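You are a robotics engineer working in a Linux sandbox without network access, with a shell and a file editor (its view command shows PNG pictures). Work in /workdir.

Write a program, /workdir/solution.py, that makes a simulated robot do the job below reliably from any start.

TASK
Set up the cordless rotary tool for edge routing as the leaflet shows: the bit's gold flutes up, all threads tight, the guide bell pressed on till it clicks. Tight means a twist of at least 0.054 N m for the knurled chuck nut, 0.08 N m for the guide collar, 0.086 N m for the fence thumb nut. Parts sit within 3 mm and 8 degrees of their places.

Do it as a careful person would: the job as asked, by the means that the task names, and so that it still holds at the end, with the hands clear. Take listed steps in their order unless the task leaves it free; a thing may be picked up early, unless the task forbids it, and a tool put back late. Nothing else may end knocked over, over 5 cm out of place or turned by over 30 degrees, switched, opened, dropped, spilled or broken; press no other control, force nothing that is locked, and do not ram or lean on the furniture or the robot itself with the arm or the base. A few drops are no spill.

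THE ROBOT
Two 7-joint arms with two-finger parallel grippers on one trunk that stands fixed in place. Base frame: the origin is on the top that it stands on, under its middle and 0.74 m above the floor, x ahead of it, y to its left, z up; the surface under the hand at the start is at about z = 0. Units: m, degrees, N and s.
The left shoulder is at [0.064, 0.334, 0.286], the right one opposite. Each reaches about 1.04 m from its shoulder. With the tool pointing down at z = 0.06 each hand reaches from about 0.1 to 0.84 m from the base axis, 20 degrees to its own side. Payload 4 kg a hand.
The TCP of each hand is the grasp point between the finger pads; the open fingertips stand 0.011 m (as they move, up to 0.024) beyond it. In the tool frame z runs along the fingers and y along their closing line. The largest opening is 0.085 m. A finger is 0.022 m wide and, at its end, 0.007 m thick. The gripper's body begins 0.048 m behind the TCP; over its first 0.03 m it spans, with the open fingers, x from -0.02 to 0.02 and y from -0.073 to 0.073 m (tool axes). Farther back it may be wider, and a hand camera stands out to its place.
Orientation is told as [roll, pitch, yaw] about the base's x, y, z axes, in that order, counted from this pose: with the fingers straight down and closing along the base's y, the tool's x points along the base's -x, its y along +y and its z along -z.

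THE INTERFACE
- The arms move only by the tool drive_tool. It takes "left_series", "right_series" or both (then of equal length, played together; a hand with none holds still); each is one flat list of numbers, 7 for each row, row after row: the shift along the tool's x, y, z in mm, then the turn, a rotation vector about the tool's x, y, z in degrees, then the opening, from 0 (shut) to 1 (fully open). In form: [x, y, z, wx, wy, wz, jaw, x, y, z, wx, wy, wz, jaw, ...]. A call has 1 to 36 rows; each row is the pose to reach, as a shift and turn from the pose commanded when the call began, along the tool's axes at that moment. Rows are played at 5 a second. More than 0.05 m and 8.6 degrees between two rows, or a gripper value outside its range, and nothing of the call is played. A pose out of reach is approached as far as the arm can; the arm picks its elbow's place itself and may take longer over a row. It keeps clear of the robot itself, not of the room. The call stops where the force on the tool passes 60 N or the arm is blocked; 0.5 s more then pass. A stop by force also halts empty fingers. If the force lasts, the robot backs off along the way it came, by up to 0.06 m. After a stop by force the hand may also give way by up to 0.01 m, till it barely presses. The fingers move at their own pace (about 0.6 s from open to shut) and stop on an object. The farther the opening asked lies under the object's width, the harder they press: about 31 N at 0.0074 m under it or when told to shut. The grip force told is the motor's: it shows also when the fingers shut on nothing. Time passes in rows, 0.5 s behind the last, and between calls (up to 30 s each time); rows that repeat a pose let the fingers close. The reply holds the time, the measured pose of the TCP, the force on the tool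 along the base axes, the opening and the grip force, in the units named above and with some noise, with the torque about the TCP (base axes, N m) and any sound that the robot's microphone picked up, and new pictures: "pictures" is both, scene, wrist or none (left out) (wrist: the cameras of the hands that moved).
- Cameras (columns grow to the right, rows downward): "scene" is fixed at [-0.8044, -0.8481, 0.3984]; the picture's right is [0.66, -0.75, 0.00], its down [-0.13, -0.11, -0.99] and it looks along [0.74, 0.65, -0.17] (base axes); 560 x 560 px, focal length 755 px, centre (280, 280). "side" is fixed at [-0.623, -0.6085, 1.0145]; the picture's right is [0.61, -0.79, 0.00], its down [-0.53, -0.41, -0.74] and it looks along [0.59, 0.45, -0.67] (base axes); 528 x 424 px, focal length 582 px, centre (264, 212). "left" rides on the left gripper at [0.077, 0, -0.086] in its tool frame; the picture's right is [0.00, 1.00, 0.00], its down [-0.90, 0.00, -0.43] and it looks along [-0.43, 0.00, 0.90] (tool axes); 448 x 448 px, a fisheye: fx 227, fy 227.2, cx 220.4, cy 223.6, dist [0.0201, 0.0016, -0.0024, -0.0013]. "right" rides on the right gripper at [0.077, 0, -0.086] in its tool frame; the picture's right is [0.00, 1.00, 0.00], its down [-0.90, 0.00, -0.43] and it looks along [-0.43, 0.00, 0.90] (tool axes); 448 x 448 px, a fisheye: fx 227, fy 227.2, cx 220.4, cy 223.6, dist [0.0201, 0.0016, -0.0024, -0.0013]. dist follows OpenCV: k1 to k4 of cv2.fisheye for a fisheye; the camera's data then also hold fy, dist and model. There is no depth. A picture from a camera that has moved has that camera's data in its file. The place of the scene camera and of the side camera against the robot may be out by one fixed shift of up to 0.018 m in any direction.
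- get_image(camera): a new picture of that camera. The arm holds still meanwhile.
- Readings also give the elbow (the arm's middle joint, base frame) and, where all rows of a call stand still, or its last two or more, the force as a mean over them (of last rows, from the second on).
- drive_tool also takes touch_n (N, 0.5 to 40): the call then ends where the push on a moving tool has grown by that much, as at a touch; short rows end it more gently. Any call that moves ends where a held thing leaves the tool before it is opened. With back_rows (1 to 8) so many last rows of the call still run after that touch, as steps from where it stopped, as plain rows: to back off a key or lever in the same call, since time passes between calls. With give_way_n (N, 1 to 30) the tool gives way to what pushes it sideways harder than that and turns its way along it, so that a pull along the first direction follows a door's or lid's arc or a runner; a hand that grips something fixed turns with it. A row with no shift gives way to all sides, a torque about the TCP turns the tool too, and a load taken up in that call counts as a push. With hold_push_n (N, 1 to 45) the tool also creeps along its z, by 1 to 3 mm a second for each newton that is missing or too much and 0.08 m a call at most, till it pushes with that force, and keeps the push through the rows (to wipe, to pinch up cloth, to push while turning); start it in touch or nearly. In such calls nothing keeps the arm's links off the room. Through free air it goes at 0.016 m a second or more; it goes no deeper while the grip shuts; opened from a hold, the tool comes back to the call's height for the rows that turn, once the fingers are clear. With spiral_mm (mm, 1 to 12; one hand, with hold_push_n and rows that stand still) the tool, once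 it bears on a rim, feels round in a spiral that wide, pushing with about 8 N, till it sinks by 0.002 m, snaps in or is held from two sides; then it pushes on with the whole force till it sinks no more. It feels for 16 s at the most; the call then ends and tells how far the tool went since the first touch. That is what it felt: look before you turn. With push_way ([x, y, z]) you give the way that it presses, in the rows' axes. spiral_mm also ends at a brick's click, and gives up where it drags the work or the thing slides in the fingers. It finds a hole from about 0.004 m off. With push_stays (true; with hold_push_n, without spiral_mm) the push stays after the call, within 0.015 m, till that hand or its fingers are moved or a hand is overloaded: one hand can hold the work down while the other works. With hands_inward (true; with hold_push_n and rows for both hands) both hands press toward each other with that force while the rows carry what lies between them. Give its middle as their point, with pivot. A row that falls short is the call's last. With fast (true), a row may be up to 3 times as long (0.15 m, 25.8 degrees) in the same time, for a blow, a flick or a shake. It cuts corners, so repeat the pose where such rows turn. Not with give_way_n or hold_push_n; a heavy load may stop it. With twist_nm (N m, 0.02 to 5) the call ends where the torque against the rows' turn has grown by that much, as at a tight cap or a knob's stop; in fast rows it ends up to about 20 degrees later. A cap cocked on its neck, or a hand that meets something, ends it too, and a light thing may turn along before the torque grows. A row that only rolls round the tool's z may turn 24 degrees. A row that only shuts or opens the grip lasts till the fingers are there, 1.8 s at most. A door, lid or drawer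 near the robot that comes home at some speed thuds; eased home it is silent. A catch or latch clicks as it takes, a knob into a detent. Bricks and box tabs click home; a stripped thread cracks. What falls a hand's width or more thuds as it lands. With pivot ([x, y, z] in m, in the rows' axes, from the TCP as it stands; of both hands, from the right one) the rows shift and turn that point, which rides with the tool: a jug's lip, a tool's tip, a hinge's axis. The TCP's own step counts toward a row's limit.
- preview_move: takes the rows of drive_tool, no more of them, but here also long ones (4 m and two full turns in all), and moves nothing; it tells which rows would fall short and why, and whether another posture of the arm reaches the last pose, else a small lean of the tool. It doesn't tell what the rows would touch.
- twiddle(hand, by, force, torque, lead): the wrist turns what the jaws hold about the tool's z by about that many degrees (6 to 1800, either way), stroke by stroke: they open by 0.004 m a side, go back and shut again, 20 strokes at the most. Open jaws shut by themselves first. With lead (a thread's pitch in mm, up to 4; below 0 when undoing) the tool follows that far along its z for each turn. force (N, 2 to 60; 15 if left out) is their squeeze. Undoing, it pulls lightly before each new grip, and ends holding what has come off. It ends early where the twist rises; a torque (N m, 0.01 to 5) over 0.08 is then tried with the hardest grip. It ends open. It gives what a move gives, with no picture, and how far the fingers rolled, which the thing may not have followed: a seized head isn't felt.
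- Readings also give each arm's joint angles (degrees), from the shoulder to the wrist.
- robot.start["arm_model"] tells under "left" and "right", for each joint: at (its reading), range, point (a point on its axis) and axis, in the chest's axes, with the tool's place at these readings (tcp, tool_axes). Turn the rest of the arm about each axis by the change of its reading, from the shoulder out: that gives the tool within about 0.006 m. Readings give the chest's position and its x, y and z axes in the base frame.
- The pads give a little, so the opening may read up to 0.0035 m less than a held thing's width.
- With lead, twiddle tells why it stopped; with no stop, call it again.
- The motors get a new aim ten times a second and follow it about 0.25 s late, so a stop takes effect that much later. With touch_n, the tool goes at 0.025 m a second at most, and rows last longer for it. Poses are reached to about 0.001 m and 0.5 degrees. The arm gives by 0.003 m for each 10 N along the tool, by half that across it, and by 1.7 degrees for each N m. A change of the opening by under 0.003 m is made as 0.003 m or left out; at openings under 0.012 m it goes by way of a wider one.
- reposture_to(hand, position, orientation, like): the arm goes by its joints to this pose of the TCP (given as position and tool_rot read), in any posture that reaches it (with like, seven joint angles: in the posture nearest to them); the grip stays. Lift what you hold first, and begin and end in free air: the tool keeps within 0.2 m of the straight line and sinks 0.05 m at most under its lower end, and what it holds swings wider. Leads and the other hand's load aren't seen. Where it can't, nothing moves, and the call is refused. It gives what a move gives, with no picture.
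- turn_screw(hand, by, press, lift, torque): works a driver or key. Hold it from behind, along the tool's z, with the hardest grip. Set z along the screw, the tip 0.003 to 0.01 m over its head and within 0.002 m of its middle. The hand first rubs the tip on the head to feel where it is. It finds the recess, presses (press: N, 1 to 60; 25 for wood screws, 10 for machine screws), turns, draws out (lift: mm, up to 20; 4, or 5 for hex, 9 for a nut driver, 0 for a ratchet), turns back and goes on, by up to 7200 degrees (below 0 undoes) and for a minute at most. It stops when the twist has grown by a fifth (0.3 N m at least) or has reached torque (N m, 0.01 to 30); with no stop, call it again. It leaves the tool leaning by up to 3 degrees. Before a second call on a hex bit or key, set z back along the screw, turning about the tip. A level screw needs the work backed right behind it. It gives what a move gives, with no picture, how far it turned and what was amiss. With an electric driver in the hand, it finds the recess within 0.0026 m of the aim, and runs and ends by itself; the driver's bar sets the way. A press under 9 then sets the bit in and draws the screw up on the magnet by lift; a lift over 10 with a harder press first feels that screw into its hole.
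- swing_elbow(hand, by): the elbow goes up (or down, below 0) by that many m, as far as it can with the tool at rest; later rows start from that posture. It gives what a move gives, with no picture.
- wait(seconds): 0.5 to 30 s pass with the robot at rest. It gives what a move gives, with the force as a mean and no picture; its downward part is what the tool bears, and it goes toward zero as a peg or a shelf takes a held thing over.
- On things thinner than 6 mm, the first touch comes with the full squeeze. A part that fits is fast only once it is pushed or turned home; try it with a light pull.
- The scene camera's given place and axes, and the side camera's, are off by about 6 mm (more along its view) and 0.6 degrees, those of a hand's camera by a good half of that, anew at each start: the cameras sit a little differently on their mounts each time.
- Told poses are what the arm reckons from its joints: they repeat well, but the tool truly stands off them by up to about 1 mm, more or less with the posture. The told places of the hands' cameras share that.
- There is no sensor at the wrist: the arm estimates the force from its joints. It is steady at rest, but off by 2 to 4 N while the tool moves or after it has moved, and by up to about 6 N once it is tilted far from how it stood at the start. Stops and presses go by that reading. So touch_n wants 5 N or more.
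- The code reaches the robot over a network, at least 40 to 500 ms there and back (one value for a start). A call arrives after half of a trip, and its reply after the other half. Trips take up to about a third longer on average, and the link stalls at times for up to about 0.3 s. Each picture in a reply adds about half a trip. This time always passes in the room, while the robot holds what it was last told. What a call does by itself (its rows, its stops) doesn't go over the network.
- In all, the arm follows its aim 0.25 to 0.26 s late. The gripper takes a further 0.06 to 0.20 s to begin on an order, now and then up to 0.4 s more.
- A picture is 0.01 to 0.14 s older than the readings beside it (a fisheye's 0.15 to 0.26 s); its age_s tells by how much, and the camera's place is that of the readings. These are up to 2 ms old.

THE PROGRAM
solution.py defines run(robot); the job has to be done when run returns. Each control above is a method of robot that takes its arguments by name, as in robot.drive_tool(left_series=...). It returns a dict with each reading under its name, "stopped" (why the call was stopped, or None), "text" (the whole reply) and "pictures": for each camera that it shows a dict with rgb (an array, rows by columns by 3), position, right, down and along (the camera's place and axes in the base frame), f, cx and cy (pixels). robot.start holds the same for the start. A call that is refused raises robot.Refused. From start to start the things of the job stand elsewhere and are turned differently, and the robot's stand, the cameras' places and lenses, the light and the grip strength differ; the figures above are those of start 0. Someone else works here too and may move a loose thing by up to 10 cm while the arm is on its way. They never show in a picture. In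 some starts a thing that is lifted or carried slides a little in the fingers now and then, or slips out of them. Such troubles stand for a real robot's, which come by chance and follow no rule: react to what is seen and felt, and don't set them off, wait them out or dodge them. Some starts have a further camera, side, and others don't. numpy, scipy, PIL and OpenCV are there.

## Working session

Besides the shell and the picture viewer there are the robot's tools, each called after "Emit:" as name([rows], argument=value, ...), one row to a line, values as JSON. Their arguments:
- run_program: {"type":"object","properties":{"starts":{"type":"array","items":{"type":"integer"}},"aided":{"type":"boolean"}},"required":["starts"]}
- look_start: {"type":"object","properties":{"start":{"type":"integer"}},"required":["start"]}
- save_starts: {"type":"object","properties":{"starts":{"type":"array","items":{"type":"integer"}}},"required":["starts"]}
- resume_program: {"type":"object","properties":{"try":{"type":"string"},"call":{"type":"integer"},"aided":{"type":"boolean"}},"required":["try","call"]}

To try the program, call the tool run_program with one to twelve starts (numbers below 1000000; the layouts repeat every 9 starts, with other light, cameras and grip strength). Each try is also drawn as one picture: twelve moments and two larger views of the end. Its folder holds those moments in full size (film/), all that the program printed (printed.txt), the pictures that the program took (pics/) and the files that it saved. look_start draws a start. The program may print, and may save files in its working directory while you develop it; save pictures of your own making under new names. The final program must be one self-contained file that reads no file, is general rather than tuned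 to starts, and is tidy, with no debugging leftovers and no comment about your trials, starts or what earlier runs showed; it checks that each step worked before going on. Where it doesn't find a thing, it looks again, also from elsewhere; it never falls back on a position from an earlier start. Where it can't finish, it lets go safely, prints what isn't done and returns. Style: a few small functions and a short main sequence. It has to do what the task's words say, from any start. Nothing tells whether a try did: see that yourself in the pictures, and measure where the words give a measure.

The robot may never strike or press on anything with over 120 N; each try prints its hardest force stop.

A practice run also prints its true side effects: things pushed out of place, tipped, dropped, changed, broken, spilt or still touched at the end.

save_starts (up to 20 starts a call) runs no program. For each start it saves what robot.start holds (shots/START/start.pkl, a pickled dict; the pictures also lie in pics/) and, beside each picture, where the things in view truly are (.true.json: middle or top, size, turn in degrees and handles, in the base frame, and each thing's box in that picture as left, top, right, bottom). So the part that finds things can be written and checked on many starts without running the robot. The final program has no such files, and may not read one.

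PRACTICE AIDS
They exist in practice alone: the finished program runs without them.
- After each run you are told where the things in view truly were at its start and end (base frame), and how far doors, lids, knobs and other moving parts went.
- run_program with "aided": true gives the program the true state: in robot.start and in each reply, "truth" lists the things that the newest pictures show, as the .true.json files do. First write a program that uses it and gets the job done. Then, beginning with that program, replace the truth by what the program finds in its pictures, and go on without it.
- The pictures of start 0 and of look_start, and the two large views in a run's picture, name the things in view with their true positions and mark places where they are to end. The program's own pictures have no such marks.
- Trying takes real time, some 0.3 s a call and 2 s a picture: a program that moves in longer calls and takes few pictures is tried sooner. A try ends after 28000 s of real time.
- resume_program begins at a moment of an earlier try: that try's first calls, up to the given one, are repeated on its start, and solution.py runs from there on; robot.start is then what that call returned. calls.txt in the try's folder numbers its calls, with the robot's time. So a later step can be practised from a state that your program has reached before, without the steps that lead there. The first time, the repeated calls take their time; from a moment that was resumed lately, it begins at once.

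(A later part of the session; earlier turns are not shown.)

```bash
cd /workdir && ls && ls dev src runs | head -120 && wc -l src/* && cat dev/build.sh dev/log.py
```

```text
dev
pics
runs
shots
solution.py
src
src_v1
src_v2
src_v3
start0
dev:
a.png
b.png
ba.py
base.py
build.sh
cam.py
drops.py
exp.py
fit.py
lay.py
lib.py
log.py
m_left.png
m_right.png
m_scene.png
mont.py
off.py
ring.py
sharp.py
sum.py
t1.py
t2.py
t3.py
t4.py
t5.py
t6.py
t7.py
t8.py
view.py

runs:
002_start0
003_start17
004_start17
005_start7
006_start7
007_start4
007_start7
008_start17
009_start17
010_start17
011_start17
012_start17
013_start17
014_start17
015_start2
015_start4
015_start6
015_start7
016_start2
017_start18
017_start19
017_start20
017_start21
017_start22
017_start23
017_start24
017_start25
017_start26
018_start21
019_start20
020_start24
021_start20
022_start20
023_start20
023_start21
023_start25
023_start27
023_start28
023_start29
023_start30
023_start32
023_start33
023_start34
023_start35
023_start36
024_start20
025_start20
026_start21
027_start21
028_start20
028_start21
028_start22
028_start24
028_start25
028_start35
028_start37
028_start38
028_start39
028_start40
028_start41
028_start42
029_start40
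030_start40
031_start0
031_start1
031_start2
031_start3
031_start4
031_start5
031_start6
031_start7
031_start8

src:
1_vision.py
2_parts.py
3_hand.py
4_steps.py
  247 src/1_vision.py
  185 src/2_parts.py
  214 src/3_hand.py
  600 src/4_steps.py
 1246 total
#!/bin/bash
cd /workdir; cat src/[0-9]_*.py > solution.py; for f in "$@"; do cat $f >> solution.py; done; python3 -c "import ast;ast.parse(open('solution.py').read())"


import pickle as _pk, time as _time
import builtins as _b
_LOG=open('log.txt','a',buffering=1)
def print(*a,**k):
    _b.print(*a,file=_LOG)
    if a and str(a[0]).startswith(('Done','Not done')): _b.print(*a)
np.set_printoptions(precision=2,suppress=True,linewidth=260)
def _mm(p): return None if p is None else np.array(p,float)*([1e3]*3+[1]*(len(p)-3))
_N=[0]; _TRUTH={}; _HANDS=[]; _BENCH=[None]
class _Robot:
    def __init__(s,r): s._r=r; s.start=r.start; s.Refused=r.Refused
    def __getattr__(s,n):
        f=getattr(s._r,n)
        def g(**k):
            _N[0]+=1; r=f(**k)
            if n=='get_image': _note(r)
            if n=='preview_move': s.preview=r['text']
            return r
        return g
def _note(r):
    tr=r.get('truth')
    if not tr: return
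    if isinstance(tr,dict): tr=tr.get('things',tr)
    held=[h for h in _HANDS if h.hold]
    for t in tr:
        c=np.array(t['centre']); key=t['name']; old=_TRUTH.setdefault(key,[])
        if held and held[0].hold.part.name in key and np.linalg.norm(c-held[0].position)<0.07:
            h=held[0]; print('    TRUE in hand',key,h.axes.T@(c-h.position)*1e3,'tilt',t['tilt'],'yaw',t['yaw']-h.aim[3],'w',h.width)
        elif not any(np.linalg.norm(c-o)<0.0012 for o in old):
            if old and not ('thumb' in key and len(old)==1): print('    TRUE moved',key,c*1e3,'yaw',t['yaw'],'tilt',t['tilt'])
            old.append(c)
_read=Hand.read
def _r(self,reply):
    _read(self,reply); self.reply=reply; self.q=reply[self.side+'_joint angles']; self.force=reply[self.side+'_contact_force']
    if self not in _HANDS: _HANDS.append(self)
    x=[l for l in reply['text'].split('\n') if l and not l.startswith(('left_','right_','chest','t:','left joints','right joints','truth'))]
    if x and hasattr(self,'aim'): print('    ! #%d t=%.0f'%(_N[0],reply['t']),self.side[0],_mm(self.position),self.force,'w',self.width,' | '.join(x).replace('the force on the tool changed by as much as was asked; the commanded pose now lies on the row\'s line, as far along as the tool got','touch')[:230])
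Hand.read=_r
def _wrap(owner,name,show):
    f=getattr(owner,name) if not isinstance(owner,dict) else owner[name]
    def g(*a,**k):
        r=f(*a,**k); show(r,*a,**k); return r
    if isinstance(owner,dict): owner[name]=g
    else: setattr(owner,name,g)
G=globals()
_wrap(G,'spot',lambda r,v,p,g,reach,turn=0:print('    spot #%d'%_N[0],p.name,len(v),_mm(r[0]),'%.2f'%r[1]))
_wrap(G,'cross_flutes',lambda r,v,g:print('    flutes',_mm(r),'guess',_mm(g)))
_wrap(Hand,'triangulate',lambda r,h,p,s,g,sl:print('  tri',p.name,_mm(r),'guess',_mm(g),'mount',h.mount[:3]*1e3,np.degrees(h.mount[3:]),'each',*[_mm(x[1]) for x in s[:2]]))
_wrap(Hand,'settle',lambda r,h,pose:print('  settle #%d'%_N[0],_mm(pose),'miss',(h.position-pose[:3])*1e3,'q',np.round(h.q).astype(int)))
_wrap(Hand,'lower',lambda r,h,d:print('  lower',_mm(h.position),h.force,'top',_mm(held_pose(h)) if h.hold else ''))
_wrap(Hand,'move',lambda r,h,pose,*a,**k:r or print('  SHORT',_mm(pose),_mm(h.position),h.q))
_wrap(Hand,'can_follow',lambda r,h,path,jaw:r or print('    cannot follow',_mm(path[-1]),'z',[round(p[2],2) for p in path[:4]],h.robot.preview[28:130]))
_wrap(G,'plan_grip',lambda r,h,b,p,*a:print('  plan',p.name,_mm(r[0]),[float(l[3]) for l in r[1]]))
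_wrap(G,'free_place',lambda r,*a:print('  free place',_mm(r)))
_wrap(G,'shows_at',lambda r,v,p,pose:print('  shows #%d'%_N[0],p.name,r,_mm(pose),[h.width for h in _HANDS]))
_wrap(Hand,'twiddle',lambda r,h,*a:print('    q',np.round(h.q).astype(int)))
_wrap(G,'find_tool',lambda r,h:_BENCH.__setitem__(0,r))
_wrap(Hand,'grip',lambda r,h,o:o or print('  shut',h.width))
def _save(name,*objs):
    _pk.dump([{k:v for k,v in o.__dict__.items() if k not in('robot','reply')} if isinstance(o,(Hand,Bench)) else o for o in objs],open(name+'.state','wb'))
def _load(f,*objs):
    s=_pk.load(open(f,'rb'))
    for h,d in zip(objs,s): h.__dict__.update(d)
    return s[len(objs):]
_as=assemble
def assemble(l,r):
    for s in _as(l,r):
        print('== #%d t'%_N[0],max(l.reply['t'],r.reply['t']),'real',round(_time.time()-_T0))
        if _BENCH[0]: _save('s%d'%_N[0],l,r,_BENCH[0])
        yield s
_T0=_time.time()
_run=run
def run(robot):
    _run(_Robot(robot))
```

```bash
cd /workdir && cat src/1_vision.py src/2_parts.py
```

```text
"""Sets up the cordless rotary tool for edge routing, in the leaflet's order.

The right hand fits the collet, bit, chuck nut and collar, the left hand the bell, fence and thumb nuts.
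Things are found with the hand cameras, by matching their outlines at their known heights.
A pose is [x, y, z, heading] in m and degrees; a fifth figure tells how far the thing leans toward its heading.
A hand's heading is the side on which its camera stands out.
"""
import re
from copy import copy
from dataclasses import dataclass, replace
from itertools import product

import cv2
import numpy as np
from scipy.optimize import least_squares
from scipy.spatial import ConvexHull
from scipy.spatial.transform import Rotation

MM = 0.001


class Unfinished(Exception):
    """A step could not be done."""


# ---------------------------------------------------------------- poses and outlines

def spin(heading, tilt=0.0):
    """Axes with that heading, tipped over toward it by tilt."""
    return Rotation.from_euler("ZY", [heading, tilt], degrees=True).as_matrix()


def shifted(pose, x=0.0, y=0.0, z=0.0, turn=0.0):
    """The pose moved along its own axes."""
    return np.r_[pose[:3] + spin(pose[3]) @ [x, y, z], pose[3] + turn, pose[4:]]


def placed(pose, z=None, heading=None):
    """The pose with another height or heading."""
    return np.r_[pose[:2], pose[2] if z is None else z, pose[3] if heading is None else heading, pose[4:]]


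def apart(a, b):
    """Distance of two poses in plan."""
    return np.linalg.norm(np.subtract(a[:2], b[:2]))


def wrapped(angle, middle=0.0):
    return (angle - middle + 180) % 360 - 180 + middle


def grid(centre, cells, cell):
    """Points of the level plane round centre, in rows along x."""
    steps = np.arange(-cells, cells + 1) * cell
    return np.dstack(np.meshgrid(steps, steps, 0, indexing="ij")) + centre[:3]


def circle(radius, brighter=0, centre=(0, 0), arc=(0, 360), count=24, wall=0):
    """An outline: rows of [x, y, z, the way on in x, y, z, brighter, wall], anticlockwise, from sizes in mm.

    brighter is 1 where the outside is the brighter side, -1 where the inside is, 0 for either.
    wall is the height of a side face that looks like the top, so that its lower edge shows instead.
    """
    angles = np.radians(np.linspace(*arc, count, endpoint=False))
    return np.array([((centre[0] + radius * x) * MM, (centre[1] + radius * y) * MM, 0, -y, x, 0, brighter, wall * MM)
                     for x, y in zip(np.cos(angles), np.sin(angles))])


def sides(corners, brighter=0, count=14, wall=0):
    """An outline along a chain of corners."""
    corners = np.array([(x, y, 0) for x, y in corners]) * MM
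    return np.array([(*a + step * (b - a), *(b - a) / np.linalg.norm(b - a), brighter, wall * MM)
                     for a, b in zip(corners, corners[1:]) for step in np.linspace(0.08, 0.92, count)])


def box(back, front, half_width, brighter=0):
    return sides([(back, -half_width), (front, -half_width), (front, half_width),
                  (back, half_width), (back, -half_width)], brighter)


def drum(radius, bottom, top, top_radius=None):
    """Corners of a round solid, from sizes in mm."""
    return np.vstack([circle(radius)[:, :3] + [0, 0, bottom * MM],
                      circle(top_radius or radius)[:, :3] + [0, 0, top * MM]])


def block(xs, ys, zs):
    return np.array(list(product(xs, ys, zs))) * MM


def silhouette(corners, brighter, eye, count=48):
    """The outline of a convex solid as it shows from eye."""
    rays = (corners - eye) @ Rotation.align_vectors(eye - corners.mean(0), [0, 0, 1])[0].as_matrix()
    hull = corners[ConvexHull(rays[:, :2] / rays[:, 2:]).vertices]
    ways = np.roll(hull, -1, axis=0) - hull
    lengths = np.linalg.norm(ways, axis=1)
    ends, marks = np.cumsum(lengths), (np.arange(count) + 0.5) / count * lengths.sum()
    side = np.searchsorted(ends, marks)
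    way = (ways / lengths[:, None])[side]
    return np.c_[hull[side] + way * (marks - (ends - lengths)[side])[:, None], way, np.tile([brighter, 0], (count, 1))]


def laid(outline, pose, on=0.0):
    """An outline's points in the base frame, each taken on along its way by so much."""
    return (outline[:, :3] + on * outline[:, 3:6]) @ spin(*pose[3:]).T + pose[:3]


def cast(outline, pose, eye):
    """An outline cast from eye on the level plane through the pose: rows of [x, y, outward x, outward y, brighter]."""
    rays = np.array([laid(outline, pose, on) - eye for on in (0, 0.1 * MM)])
    points, ahead = (eye - pose[:3] + rays * (pose[2] - eye[2]) / rays[..., 2:])[..., :2]
    way = (ahead - points) / np.linalg.norm(ahead - points, axis=1)[:, None]
    return np.c_[points, way[:, 1], -way[:, 0], outline[:, 6]]


# ---------------------------------------------------------------- pictures

class View:
    """A fisheye picture, and where it was taken. The mount is the camera's own shift and turn off its told place."""

    def __init__(self, picture, mount):
        self.rgb = picture["rgb"].astype(np.float32)
        self.focal = np.array([picture["f"], picture["fy"]])
        self.centre = np.array([picture["cx"], picture["cy"]])
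        self.bend = [*picture["dist"][::-1], 1]
        self.told_position = np.array(picture["position"])
        self.told_axes = Rotation.from_matrix(np.c_[picture["right"], picture["down"], picture["along"]]).as_matrix()
        self.remount(mount)

    def remount(self, mount):
        self.position = self.told_position + self.told_axes @ mount[:3]
        self.axes = self.told_axes @ Rotation.from_rotvec(mount[3:]).as_matrix()
        return self

    def toned(self, tone):
        """The same view, bright where it has that tone."""
        view = copy(self)
        view.rgb = np.dstack([(60 + 150 * tone(self.rgb)).clip(0)] * 3)
        return view

    def project(self, points):
        local = (points - self.position) @ self.axes
        aside = np.hypot(local[..., 0], local[..., 1]) + 1e-12
        angle = np.arctan2(aside, local[..., 2])
        scale = angle * np.polyval(self.bend, angle ** 2) / aside
        return local[..., :2] * scale[..., None] * self.focal + self.centre

    def at(self, pixels):
        return cv2.remap(self.rgb, pixels.astype(np.float32), None, cv2.INTER_CUBIC, borderMode=cv2.BORDER_REPLICATE)

    def plan(self, centre, cells, cell):
        """The level plane through centre as seen from above, and which of it lies in the picture."""
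        pixels = self.project(grid(centre, cells, cell))
        return self.at(pixels).clip(0), np.linalg.norm(pixels - self.centre, axis=2) < 0.95 * self.focal[0]

    def pixel_size(self, point):
        return np.linalg.norm(point[:3] - self.position) / self.focal[0]


def edge_fields(image, seen):
    """Edge directions of a plan, levelled in strength: two signed layers and two that ignore the sign."""
    gx, gy = np.gradient(cv2.GaussianBlur(np.sqrt(image), (0, 0), 1.0), axis=(0, 1))
    xx, yy, xy = (gx * gx).mean(2), (gy * gy).mean(2), (gx * gy).mean(2)
    power = xx + yy + 0.12 ** 2
    fields = np.dstack([gx.mean(2) / np.sqrt(power), gy.mean(2) / np.sqrt(power), (xx - yy) / power, 2 * xy / power])
    return fields * seen[..., None]


def outline_scores(fields, shape, margin, cell):
    """How well a cast outline fits the edge fields at each cell that lies margin cells inside them."""
    nx, ny, sign = shape[:, 2:].T
    weights = np.c_[sign * nx, sign * ny, (sign == 0) * (nx * nx - ny * ny), (sign == 0) * 2 * nx * ny]
    kernel = np.zeros((2 * margin + 1, 2 * margin + 1, 4), np.float32)
    np.add.at(kernel, tuple(np.rint(shape[:, :2] / cell).astype(int).T + margin), weights / len(shape))
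    return cv2.matchTemplate(fields, kernel, cv2.TM_CCORR)


def goldness(image):
    return np.log((image[..., 0] + image[..., 1] + 16) / (2 * image[..., 2] + 16))


def darkness(image):
    return np.log(263 / (image.mean(2) + 8)) / 3


def excess(tones, inner, outer):
    """How much each spot's tone exceeds that of its surroundings; sizes in cells."""
    return cv2.GaussianBlur(tones, (0, 0), inner) - cv2.GaussianBlur(tones, (0, 0), outer)


def paleness(view, centre, cells, cell, radius):
    """A penalty for each cell round centre where a disc is no more golden than its surroundings."""
    margin = int(6 * radius / cell)
    gold = excess(goldness(view.plan(centre, cells + margin, cell)[0]), 0.6 * radius / cell, 3 * radius / cell)
    return np.clip(0.5 - 5 * gold[margin:-margin, margin:-margin], 0, 1)


def flute_scores(view, tip, cells, cell):
    """How much a thin gold rod seems to stand at each cell round tip, with its upper end at that height."""
    layers = []
    for depth in np.linspace(1, 23, 12) * MM:
        image, seen = view.plan(tip[:3] - [0, 0, depth], cells, cell)
        layers.append(excess(goldness(image) * seen, MM / cell, 3 * MM / cell))
    return np.mean(layers, axis=0)


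def trace(view, outline, pose, reach):
    """Where the picture's edges lie beside the outline: pixels, their normals and how sure each is."""
    pixels = view.project(laid(outline, pose))
    along = view.project(laid(outline, pose, 0.1 * MM)) - pixels
    along /= np.linalg.norm(along, axis=1)[:, None]
    across = np.c_[-along[:, 1], along[:, 0]]
    steps = np.arange(-reach - 0.5, reach + 0.55, 0.1)
    rays = pixels[:, None] + steps[:, None] * across[:, None]
    profiles = np.mean([view.at(rays + aside * along[:, None]) for aside in (-0.7, 0, 0.7)], axis=0)
    change = profiles[:, 10:] - profiles[:, :-10]
    sign = outline[:, 6:7]
    strength = np.where(sign != 0, change.mean(2) * sign, np.sqrt((change ** 2).mean(2)))
    best = strength.argmax(1)
    sure = np.clip(strength.max(1) / 12 - 0.3, 0, 1) * (best > 0) * (best < strength.shape[1] - 1)
    return pixels + steps[5 + best, None] * across, across, sure


def misfit(view, outline, edges, pose):
    pixels, across, sure = edges
    return ((view.project(laid(outline, pose)) - pixels) * across).sum(1) * sure


class Clutter:
    """A map of how unlike the bare top each place round centre looks, from 0 to 1."""

    CELL, CELLS = 2 * MM, 150

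    def __init__(self, views, centre):
        self.centre = np.r_[centre[:2], 6 * MM]
        maps = []
        for view in views:
            image, seen = view.plan(self.centre, self.CELLS, self.CELL)
            tones = np.dstack([np.log(image.mean(2) + 8) / 0.5, goldness(image) / 0.2])
            maps.append(np.where(seen, np.linalg.norm(tones - np.median(tones[seen], axis=0), axis=2), 1))
        self.map = np.clip(2 * np.min(maps, axis=0) - 1, 0, 1)

    def under(self, pose, xs, ys=None):
        """The mean over a grid of places, given in the pose's axes."""
        offsets = np.dstack(np.meshgrid(xs, xs if ys is None else ys)).reshape(-1, 2) @ spin(pose[3])[:2, :2].T
        cells = np.rint((pose[:2] + offsets - self.centre[:2]) / self.CELL).astype(int) + self.CELLS
        return self.map[tuple(cells.clip(0, 2 * self.CELLS).T)].mean()


# ---------------------------------------------------------------- the parts

@dataclass(eq=False)
class Part:
    name: str
    outline: object       # of its top face; the bit has none and is told by its flutes
    height: float         # of that face above its foot
    width: float = 0.0    # between the fingers
    reach: float = 0.0    # height of the TCP above that face when gripping
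    least: float = 0.6    # score from which it counts as seen
    turns: bool = False   # whether its heading matters
    gold: float = 0.0     # radius of a golden patch round its origin
    vague: float = 1.0    # how much less exactly than a plain ring its outline is found
    ahead: float = 0.0    # how far it is gripped from the middle of that face, along its heading
    solids: tuple = ()    # convex pieces, where it is told by their silhouettes instead
    tilt: float = 0.0     # how far it has fallen over toward its heading

    def edges(self, pose, eye):
        """The outline that shows from eye when the part has that pose."""
        eye = (eye - pose[:3]) @ spin(*pose[3:])
        if self.solids:
            return np.vstack([silhouette(*solid, eye) for solid in self.solids])
        outline = self.outline.copy()
        outline[:, 2] -= outline[:, 7] * (np.cross(eye - outline[:, :3], outline[:, 3:6])[:, 2] > 0)
        return outline


def rings(hole, rim, brighter=0):
    return np.vstack([circle(hole, 1), circle(rim, brighter)])


STAND = Part("tool stand", np.vstack([box(-42.5, 42.5, 42.5), box(-23, 23, 23, 1)]), 46 * MM, least=0.4, turns=True)
RACK = Part("rack", box(-85, 85, 20, -1), 12 * MM, turns=True)
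LEAFLET = Part("leaflet", None, 0.0, turns=True, solids=[(block((0, 2), (-210, 210), (0, 100)), 0)])
SHAFT = Part("tool shaft", rings(2.7, 4.1, -1), 167 * MM)
COLLET = Part("collet", rings(1.8, 3.5), 20 * MM, 7 * MM, 16 * MM, least=0.5, gold=3.5 * MM)
BIT = Part("bit", None, 58 * MM, 3.2 * MM, -8 * MM, least=0.15)
CHUCK_NUT = Part("chuck nut", rings(1.7, 5.9), 22 * MM, 15 * MM, 8 * MM)
CHUCK_TOP = replace(CHUCK_NUT, outline=circle(5.9, -1, count=36))
COLLAR = Part("guide collar", rings(10, 13.6), 33 * MM, 30 * MM, 3 * MM, least=0.5)
BELL = Part("guide bell", np.vstack([circle(29, arc=(55, 310), count=32, wall=3), circle(19, count=32),
                                     sides([(21, -29), (56, -29), (56, 29), (21, 29)], wall=3)]),
            53 * MM, 58 * MM, -3 * MM, least=0.52, turns=True, vague=2, ahead=11.5 * MM)
FENCE = Part("fence", np.vstack([circle(2.45, 1, (13, side), count=12) for side in (-20, 20)] + [box(-19, 24, 29, -1)]),
             10 * MM, 58 * MM, 11 * MM, turns=True)
FENCE_TOP = replace(FENCE, outline=box(-19, 24, 29, -1), vague=8)
THUMB_NUT = Part("thumb nut", rings(2, 7.6), 14 * MM, 16 * MM, 12.5 * MM, gold=7.6 * MM)


@dataclass(eq=False)
class Fallen(Part):
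    """A part that has fallen over. Its origin is on its axis, and the TCP's place is told from there."""
    tone: object = goldness   # by which it stands out from the top
    lies: float = 0.0         # height of its origin above the top
    aside: float = 0.0        # how far it is gripped to the left of its origin
    floor: float = 1.5 * MM   # how near to its foot the fingertips may come


def fallen(part, tilt, lies, height, solids, **changes):
    """A part on its side, from its pieces' heights above its foot, and the heights of its origin. Sizes in mm."""
    solids = [(corners - [0, 0, height * MM], brighter) for corners, brighter in solids]
    shape = Fallen(part.name, None, height * MM, part.width, least=0.55, turns=True, solids=solids, tilt=tilt)
    return replace(shape, lies=lies * MM, **changes)


def bell_on_side(side):
    """The bell lying with its plate to the left (1) or right (-1). It is gripped by its upper stud."""
    plate = np.vstack([drum(29, 50, 53), block((21, 56), (-29, 29), (50, 53))])
    solids = [(corners @ spin(90 * side).T, -1) for corners in (plate, drum(18, 17, 50, 25), drum(18, 0, 17))]
    return fallen(BELL, 78, 26, 38, solids, tone=darkness, least=0.45, width=4 * MM,
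                  ahead=-32 * MM, aside=45 * MM * side, reach=24 * MM, floor=54.5 * MM)


FALLEN = {
    COLLET: [fallen(COLLET, 90, 3.3, 15, [(drum(3.5, 12, 20), -1), (drum(2.7, 0, 12), -1)])],
    BIT: [fallen(BIT, 90, 1.6, 46, [(drum(1.6, 34, 58), -1), (drum(1.6, 0, 34), 1)], floor=23 * MM)],
    CHUCK_NUT: [fallen(CHUCK_NUT, 90, 7.3, 9, [(drum(7.5, 0, 17), -1), (drum(6.2, 17, 22), 1)], least=0.5)],
    COLLAR: [fallen(COLLAR, 90, 15.5, 19, [(drum(15, 4, 33), -1), (drum(16.5, 0, 4), -1)], tone=darkness,
                    ahead=-10 * MM, floor=6 * MM)],
    BELL: [Fallen(**{**vars(BELL), "tilt": 52}, tone=darkness, lies=47.6 * MM), bell_on_side(1), bell_on_side(-1)],
    THUMB_NUT: [fallen(THUMB_NUT, 90, 7.8, 9, [(drum(8, 4, 14), -1), (drum(4.5, 0, 4), -1)])]}


def score_maps(view, part, poses, cells, cell):
    """For each of the poses, which differ in heading, how well the part fits at each cell round it."""
    if part is BIT:
        yield flute_scores(view, poses[0], cells, cell)
        return
    shapes = [cast(part.edges(pose, view.position), pose, view.position) for pose in poses]
    margin = int(np.abs(np.vstack(shapes)[:, :2]).max() / cell) + 2
    fields = edge_fields(*view.plan(poses[0], cells + margin, cell))
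    penalty = paleness(view, poses[0], cells, cell, part.gold) if part.gold else 0
    for shape in shapes:
        yield outline_scores(fields, shape, margin, cell) - penalty


def spot(views, part, guess, reach, turn=10, allowed=None):
    """The best pose for a part near guess that all views agree on, and its score."""
    poses = [shifted(guess, turn=by) for by in (np.arange(-turn, turn + 1, 3) if part.turns else [0])]
    size = 0 if part is BIT else np.linalg.norm(part.edges(guess, views[0].position)[:, :3], axis=1).max()
    cell = max(0.5 * min(view.pixel_size(guess) for view in views), size / 45)
    cells = int(reach / cell) + 1
    points = grid(guess, cells, cell)
    barred = 10 * ~allowed(points) if allowed else 0
    finds = []
    for pose, *maps in zip(poses, *(score_maps(view, part, poses, cells, cell) for view in views)):
        least = np.min([cv2.dilate(scores, np.ones((3, 3))) for scores in maps], axis=0) - barred
        merit = least + np.mean(maps, axis=0)
        best = np.unravel_index(np.argmax(merit), merit.shape)
        finds.append((merit[best], np.r_[points[best], pose[3:]], least[best]))
    return max(finds, key=lambda find: find[0])[1:]


def fit_edges(views, part, pose, free):
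    """The pose that fits the part's edges best, changed only in the ways that the rows of free give."""
    for search in (2.5, 1.8, 1.3):
        outlines = [part.edges(pose, view.position) for view in views]
        traces = [(view, outline, trace(view, outline, pose, search)) for view, outline in zip(views, outlines)]
        step = least_squares(lambda x: np.hstack([misfit(*traced, pose + x @ free) for traced in traces]),
                             np.zeros(len(free)), loss="cauchy", f_scale=0.4).x
        pose = pose + step @ free
    return pose


def sight(view, part, guess, reach):
    """A part's pose as one close view shows it, or None where it isn't seen. Glare may hide its colour there."""
    pose, score = spot([view], replace(part, gold=0), guess, reach)
    if score < part.least:
        return None
    return fit_edges([view], part, pose, np.diag([MM, MM, MM, 1])[:4 if part.turns else 2])


def sight_held(view, part, guess):
    """The pose of a flat part that may have slid and tipped between the fingers, or None where it isn't seen."""
    slides = [np.r_[placed(guess, guess[2] - drop * MM), tilt] for drop in range(0, 13, 3) for tilt in range(-15, 16, 5)]
    pose, score = max((spot([view], part, slide, 8 * MM, turn=0) for slide in slides), key=lambda find: find[1])
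    return fit_edges([view], part, pose, np.diag([MM, MM, MM, 0, 1])[[0, 1, 2, 4]]) if score >= part.least else None


def cross_flutes(views, guess):
    """Where the bit stands, from views of two sides, or None where it isn't seen."""
    cell, cells = 0.1 * MM, 140
    maps = np.array([flute_scores(view, guess, cells, cell)[90:-90, 90:-90] for view in views])
    row, column = np.unravel_index(np.argmax(maps.sum(0)), maps.shape[1:])
    if maps[:, row, column].min() < BIT.least:
        return None
    return guess + np.r_[(row - 50) * cell, (column - 50) * cell, 0, 0]


def spot_fallen(views, part, place, levels):
    """The way in which a part best seems to lie near a place, on one of the levels: shape, pose and score."""
    return max(((shape, *spot(views, shape, np.r_[place[:2], level + shape.lies, 0, shape.tilt],
                              8 * MM + part.width / 2, turn=180))
                for shape, level in product(FALLEN[part], levels)), key=lambda find: find[2])


def suspects(views, part, allowed):
    """Places where a patch of the part's tone looks like the part fallen over, the likeliest first."""
    shape, cells, size = FALLEN[part][-1], 260, 1 + 0.3 * part.width / MM
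    views = [view.toned(shape.tone) for view in views]
    centre = np.r_[np.mean([view.position[:2] for view in views], axis=0), shape.lies + 3 * MM]
    points, plans = grid(centre, cells, MM), [view.plan(centre, cells, MM) for view in views]
    patches = np.min([excess(image[..., 0], size, 3 * size) * seen for image, seen in plans], axis=0) * allowed(points)
    finds = []
    for _ in range(6):
        best = np.unravel_index(np.argmax(patches), patches.shape)
        finds.append((patches[best], spot_fallen(views, part, points[best], [3 * MM])[2], points[best]))
        patches[np.linalg.norm(points - points[best], axis=2) < 12 * MM + part.width / 2] = 0
    return [place for _, score, place in sorted(finds, key=lambda find: -find[0] * find[1]) if score > 0.4][:3]


def sight_fallen(views, part, place):
    """The shape and pose of a part that close views show fallen over near a place, or None."""
    standing = max(spot(views, part, np.r_[place[:2], level + part.height, 0], part.width, turn=180)[1]
                   for level in (0, RACK.height))
    views = [view.toned(FALLEN[part][0].tone) for view in views]
    shape, pose, score = spot_fallen(views, part, place, (0, RACK.height / 2, RACK.height))
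    if score < shape.least or standing > max(score, 0.7):
        return None
    pose = fit_edges(views, shape, pose, np.diag([MM, MM, MM, 1, 1])[:5 if part is BIT else 4])
    if pose[2] < shape.lies + 3 * MM and abs(pose[4] - shape.tilt) < 5:
        pose[[2, 4]] = shape.lies, shape.tilt
    return shape, pose
```

```bash
cd /workdir && cat src/3_hand.py
```

```text
# ---------------------------------------------------------------- the hands

FULL_OPENING = 0.085
TRAVEL_Z = 0.29        # TCP height at which any held part clears the finished tool
HOVER_Z = 0.09         # TCP height at which open fingers clear every loose part
TOUCH_N = 8
WRIST_TURN = 152       # how far the heading may go to either side
POINTING_DOWN = np.diag([1.0, -1.0, -1.0])
FINGER_WIDTH = 22 * MM
FINGER_LENGTH = 24 * MM   # from the TCP to the shut fingertips
HAND_BULK = np.array([    # spheres [x, y, z, radius] round the hand behind its fingers, in the tool's axes
    (0, -48, -58, 26), (0, 48, -58, 26), (75, 0, -95, 24), (50, -25, -165, 26), (50, 25, -165, 26),
    (0, 0, -105, 42), (0, 0, -150, 46), (0, 0, -195, 46), (0, 0, -240, 46), (0, 0, -285, 46)]) * MM


def with_lean(pose):
    return np.r_[pose, 0][:5]


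def tool_axes(pose):
    return spin(*pose[3:]) @ POINTING_DOWN


def backed_off(pose, height):
    """The hand's pose drawn back along its fingers, to that height at least."""
    pose = with_lean(pose)
    back = max(height - pose[2], 0)
    return shifted(pose, x=back * np.tan(np.radians(pose[4])), z=back)


class Hand:
    def __init__(self, robot, side):
        self.robot, self.side = robot, side
        self.sign = 1 if side == "left" else -1
        self.shoulder = np.array([0.064, 0.334 * self.sign, 0.286])
        self.ahead = -80 * self.sign                   # the heading in the middle of the wrist's range
        self.facing = -90 if side == "left" else 180   # the heading for work on the tool
        self.mount = np.zeros(6)
        self.mount_weight = np.diag(1 / np.array([0.003, 0.003, 0.004, 0.006, 0.006, 0.006]))
        self.hold, self.jaw, self.sounds = None, FULL_OPENING, []
        self.read(robot.start)
        self.resume()

    def read(self, reply):
        self.text, self.stopped = reply["text"], reply["stopped"]
        self.position = np.array(reply[f"{self.side}_position"])
        turn = Rotation.from_euler("xyz", reply[f"{self.side}_tool_rot"], degrees=True)
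        self.axes = turn.as_matrix() @ tool_axes([0, 0, 0, 180])
        self.width = reply[f"{self.side}_grip_width"]
        self.push = reply[f"{self.side}_contact_force"][2]
        self.wrist_turn = reply[f"{self.side}_joint angles"][6]
        self.sounds += re.findall(r"heard: (.*)", self.text)

    def resume(self):
        """Takes the measured pose as the commanded one, as the robot does after a stop."""
        heading, lean = np.degrees([np.arctan2(self.axes[1, 0], self.axes[0, 0]), -np.arcsin(self.axes[2, 0])])
        self.aim = np.r_[self.position, wrapped(heading, self.ahead - self.sign * self.wrist_turn), lean]
        self.aim_axes = self.axes

    def bulk(self, pose, jaw=None):
        """Spheres [x, y, z, radius] round the hand and forearm at a pose; with an opening, round the fingers too."""
        fingers = [] if jaw is None else [(0, side * (jaw / 2 + aside), z, 0.012)
                                          for side in (-1, 1) for aside, z in ((0, 0.012), (0.01, -0.02))]
        spheres = np.vstack([*fingers, HAND_BULK])
        spheres[:, :3] = pose[:3] + spheres[:, :3] @ tool_axes(pose).T
        to_elbow = np.r_[(self.shoulder - spheres[-1, :3]) / 2 + [0, 0, 0.3], 0]
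        return np.vstack([spheres, spheres[-1] + 0.25 * to_elbow])

    def can_turn_to(self, heading):
        return abs(wrapped(heading - self.ahead)) <= WRIST_TURN

    def stations(self, start, pose, stride, swing=8):
        goal = with_lean(placed(pose, heading=wrapped(pose[3], self.ahead)))
        count = max(np.linalg.norm(goal[:3] - start[:3]) / stride, np.linalg.norm(goal[3:] - start[3:]) / swing, 1)
        return list(np.linspace(start, goal, int(np.ceil(count)) + 1)[1:])

    def series(self, stations, jaw):
        rows = [[*self.aim_axes.T @ (station[:3] - self.aim[:3]) / MM,
                 *Rotation.from_matrix(self.aim_axes.T @ tool_axes(station)).as_rotvec(degrees=True),
                 min(jaw / FULL_OPENING, 1)] for station in stations]
        return {f"{self.side}_series": np.ravel(rows).tolist()}

    def play(self, stations, **options):
        """Drives through the stations; False where the robot stopped or fell short."""
        for first in range(0, len(stations), 20):
            chunk = stations[first:first + 20]
            self.read(self.robot.drive_tool(**self.series(chunk, self.jaw), **options))
            if self.stopped or "out of reach" in self.text:
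                self.resume()
                return False
            self.aim, self.aim_axes = chunk[-1], tool_axes(chunk[-1])
        return True

    def move(self, pose, stride=0.03):
        """Goes straight to a pose through free air; False where it fell short or was stopped."""
        return self.play(self.stations(self.aim, pose, stride))

    def go(self, pose, stride=0.03):
        if not (self.move(pose, stride) or self.move(pose, stride)):
            raise Unfinished(f"the {self.side} hand could not get to its place")

    def rise(self, height, stride=0.03):
        if self.aim[2] < height - MM:
            self.go(backed_off(self.aim, height), stride)

    def can_follow(self, path, jaw):
        stations = [self.aim]
        for pose in path:
            stations += self.stations(stations[-1], pose, 0.1, 30)
        reply = self.robot.preview_move(**self.series(stations[1:37], jaw))
        return "row" not in str(reply.get(f"{self.side} hand would fall short"))

    def ceilings(self, pose):
        """Heights for crossing over a place: the lower ones only far out, where the arm is stretched."""
        return (TRAVEL_Z, 0.2, 0.12) if apart(pose, self.shoulder) > 0.56 else (TRAVEL_Z,)

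    def routes(self, pose):
        """Ways to a pose: back along the fingers, across, and down along the fingers; the highest first."""
        goal = with_lean(placed(pose, heading=wrapped(pose[3], self.ahead)))
        for leave, arrive in sorted(product(self.ceilings(self.aim), self.ceilings(goal)), key=sum, reverse=True):
            up, down = backed_off(self.aim, leave), backed_off(goal, arrive)
            between = [placed((up + down) / 2, z=max(up[2], down[2]))] if leave != arrive else []
            yield [up, *between, down, goal]

    def follow(self, route):
        for pose in route:
            if np.abs((pose - self.aim) / [MM, MM, MM, 1, 1]).max() > 0.5:
                self.go(pose)

    def travel(self, pose):
        routes = list(self.routes(pose))
        self.follow(next((route for route in routes if self.can_follow(route, self.jaw)), routes[0]))

    def grip(self, opening):
        self.jaw = opening
        self.play([self.aim] * 2)

    def settle(self, pose):
        """Goes to a pose exactly. The joints stick, so each correction comes from above."""
        self.go(pose, stride=0.015)
        aim = self.aim.copy()
        for _ in range(4):
            miss = pose[:2] - self.position[:2]
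            if np.linalg.norm(miss) < 0.35 * MM:
                return
            aim[:2] += miss * (0.5 if np.linalg.norm(miss) < MM else 1)
            if not self.play([shifted(aim, z=rise) for rise in (3 * MM, 1.5 * MM, 0)]):
                raise Unfinished(f"the {self.side} hand met something")

    def ease(self, pose):
        """Goes slowly down to a pose, or until a touch that is felt twice: sticking joints can feel like one."""
        start, pose = self.aim, self.stations(self.aim, pose, 1)[-1]
        while True:
            before = self.position[2]
            if self.play(self.stations(self.aim, pose, 1.5 * MM), touch_n=TOUCH_N):
                return
            self.aim = pose + (start - pose) * (self.position[2] - pose[2]) / (start[2] - pose[2])
            self.aim_axes = tool_axes(self.aim)
            if self.position[2] > before - 0.7 * MM:
                return

    def lower(self, distance):
        self.ease(shifted(self.aim, z=-distance))

    def twiddle(self, by, torque, lead):
        """Screws the held part on; returns the degrees rolled and whether the torque was reached."""
        self.read(self.robot.twiddle(hand=self.side, by=by, force=15, torque=torque, lead=lead))
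        self.resume()
        self.jaw = self.width
        rolled = re.search(r"fingers rolled: (-?[\d.]+)", self.text)
        return float(rolled[1]) if rolled else 0.0, "rose to the torque" in self.text

    def reposture(self, x, y, heading, like):
        position = [x, self.sign * y, 0.42]
        self.read(self.robot.reposture_to(hand=self.side, position=position,
                                          orientation=[0, 0, wrapped(heading + 180)], like=like))
        self.resume()

    def make_ready(self):
        """Takes the elbow-up posture in front of the robot."""
        self.reposture(0.23, 0.16, -130 * self.sign, [45, -18, 0, 92, 0, 105, 85])

    def park(self):
        """Stretches out to the side, clear of the other arm's work."""
        self.reposture(0.06, 0.57, 0, [-90, -18, 0, 92, 0, 105, 90])
        self.go([0.06, self.sign * 0.75, 0.42, 0])

    def look(self):
        self.read(self.robot.wait(seconds=0.5))
        return View(self.robot.get_image(camera=self.side)["pictures"][self.side], self.mount)

    def triangulate(self, part, sightings, guess, slack):
        """A part's pose from (view, pose) sightings, its height being known to slack. Also refines the mount."""
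        marks = circle(25, count=4) if part.turns else circle(0, count=1)
        seen = [(view, view.project(laid(marks, pose))) for view, pose in sightings]
        start = np.r_[self.mount, placed(sightings[-1][1], z=guess[2])]
        unit = np.r_[[MM] * 9, 1]
        blur = 0.25 * len(marks) ** 0.5 * part.vague

        def errors(x):
            mount, pose = np.split(start + x * unit, [6])
            pixels = [view.remount(mount).project(laid(marks, pose)) - shown for view, shown in seen]
            return np.r_[np.ravel(pixels) / blur, self.mount_weight @ (mount - self.mount),
                         (pose[2] - guess[2]) / slack, x[9] / 30]

        fit = least_squares(errors, np.zeros(10))
        if np.abs(fit.fun).max() > 5:
            raise Unfinished(f"the views of the {part.name} disagree")
        spread = np.linalg.inv(fit.jac.T @ fit.jac)[:6, :6] * MM ** 2
        self.mount, pose = np.split(start + fit.x * unit, [6])
        self.mount_weight = np.linalg.cholesky(np.linalg.inv(spread)).T
        return pose
```

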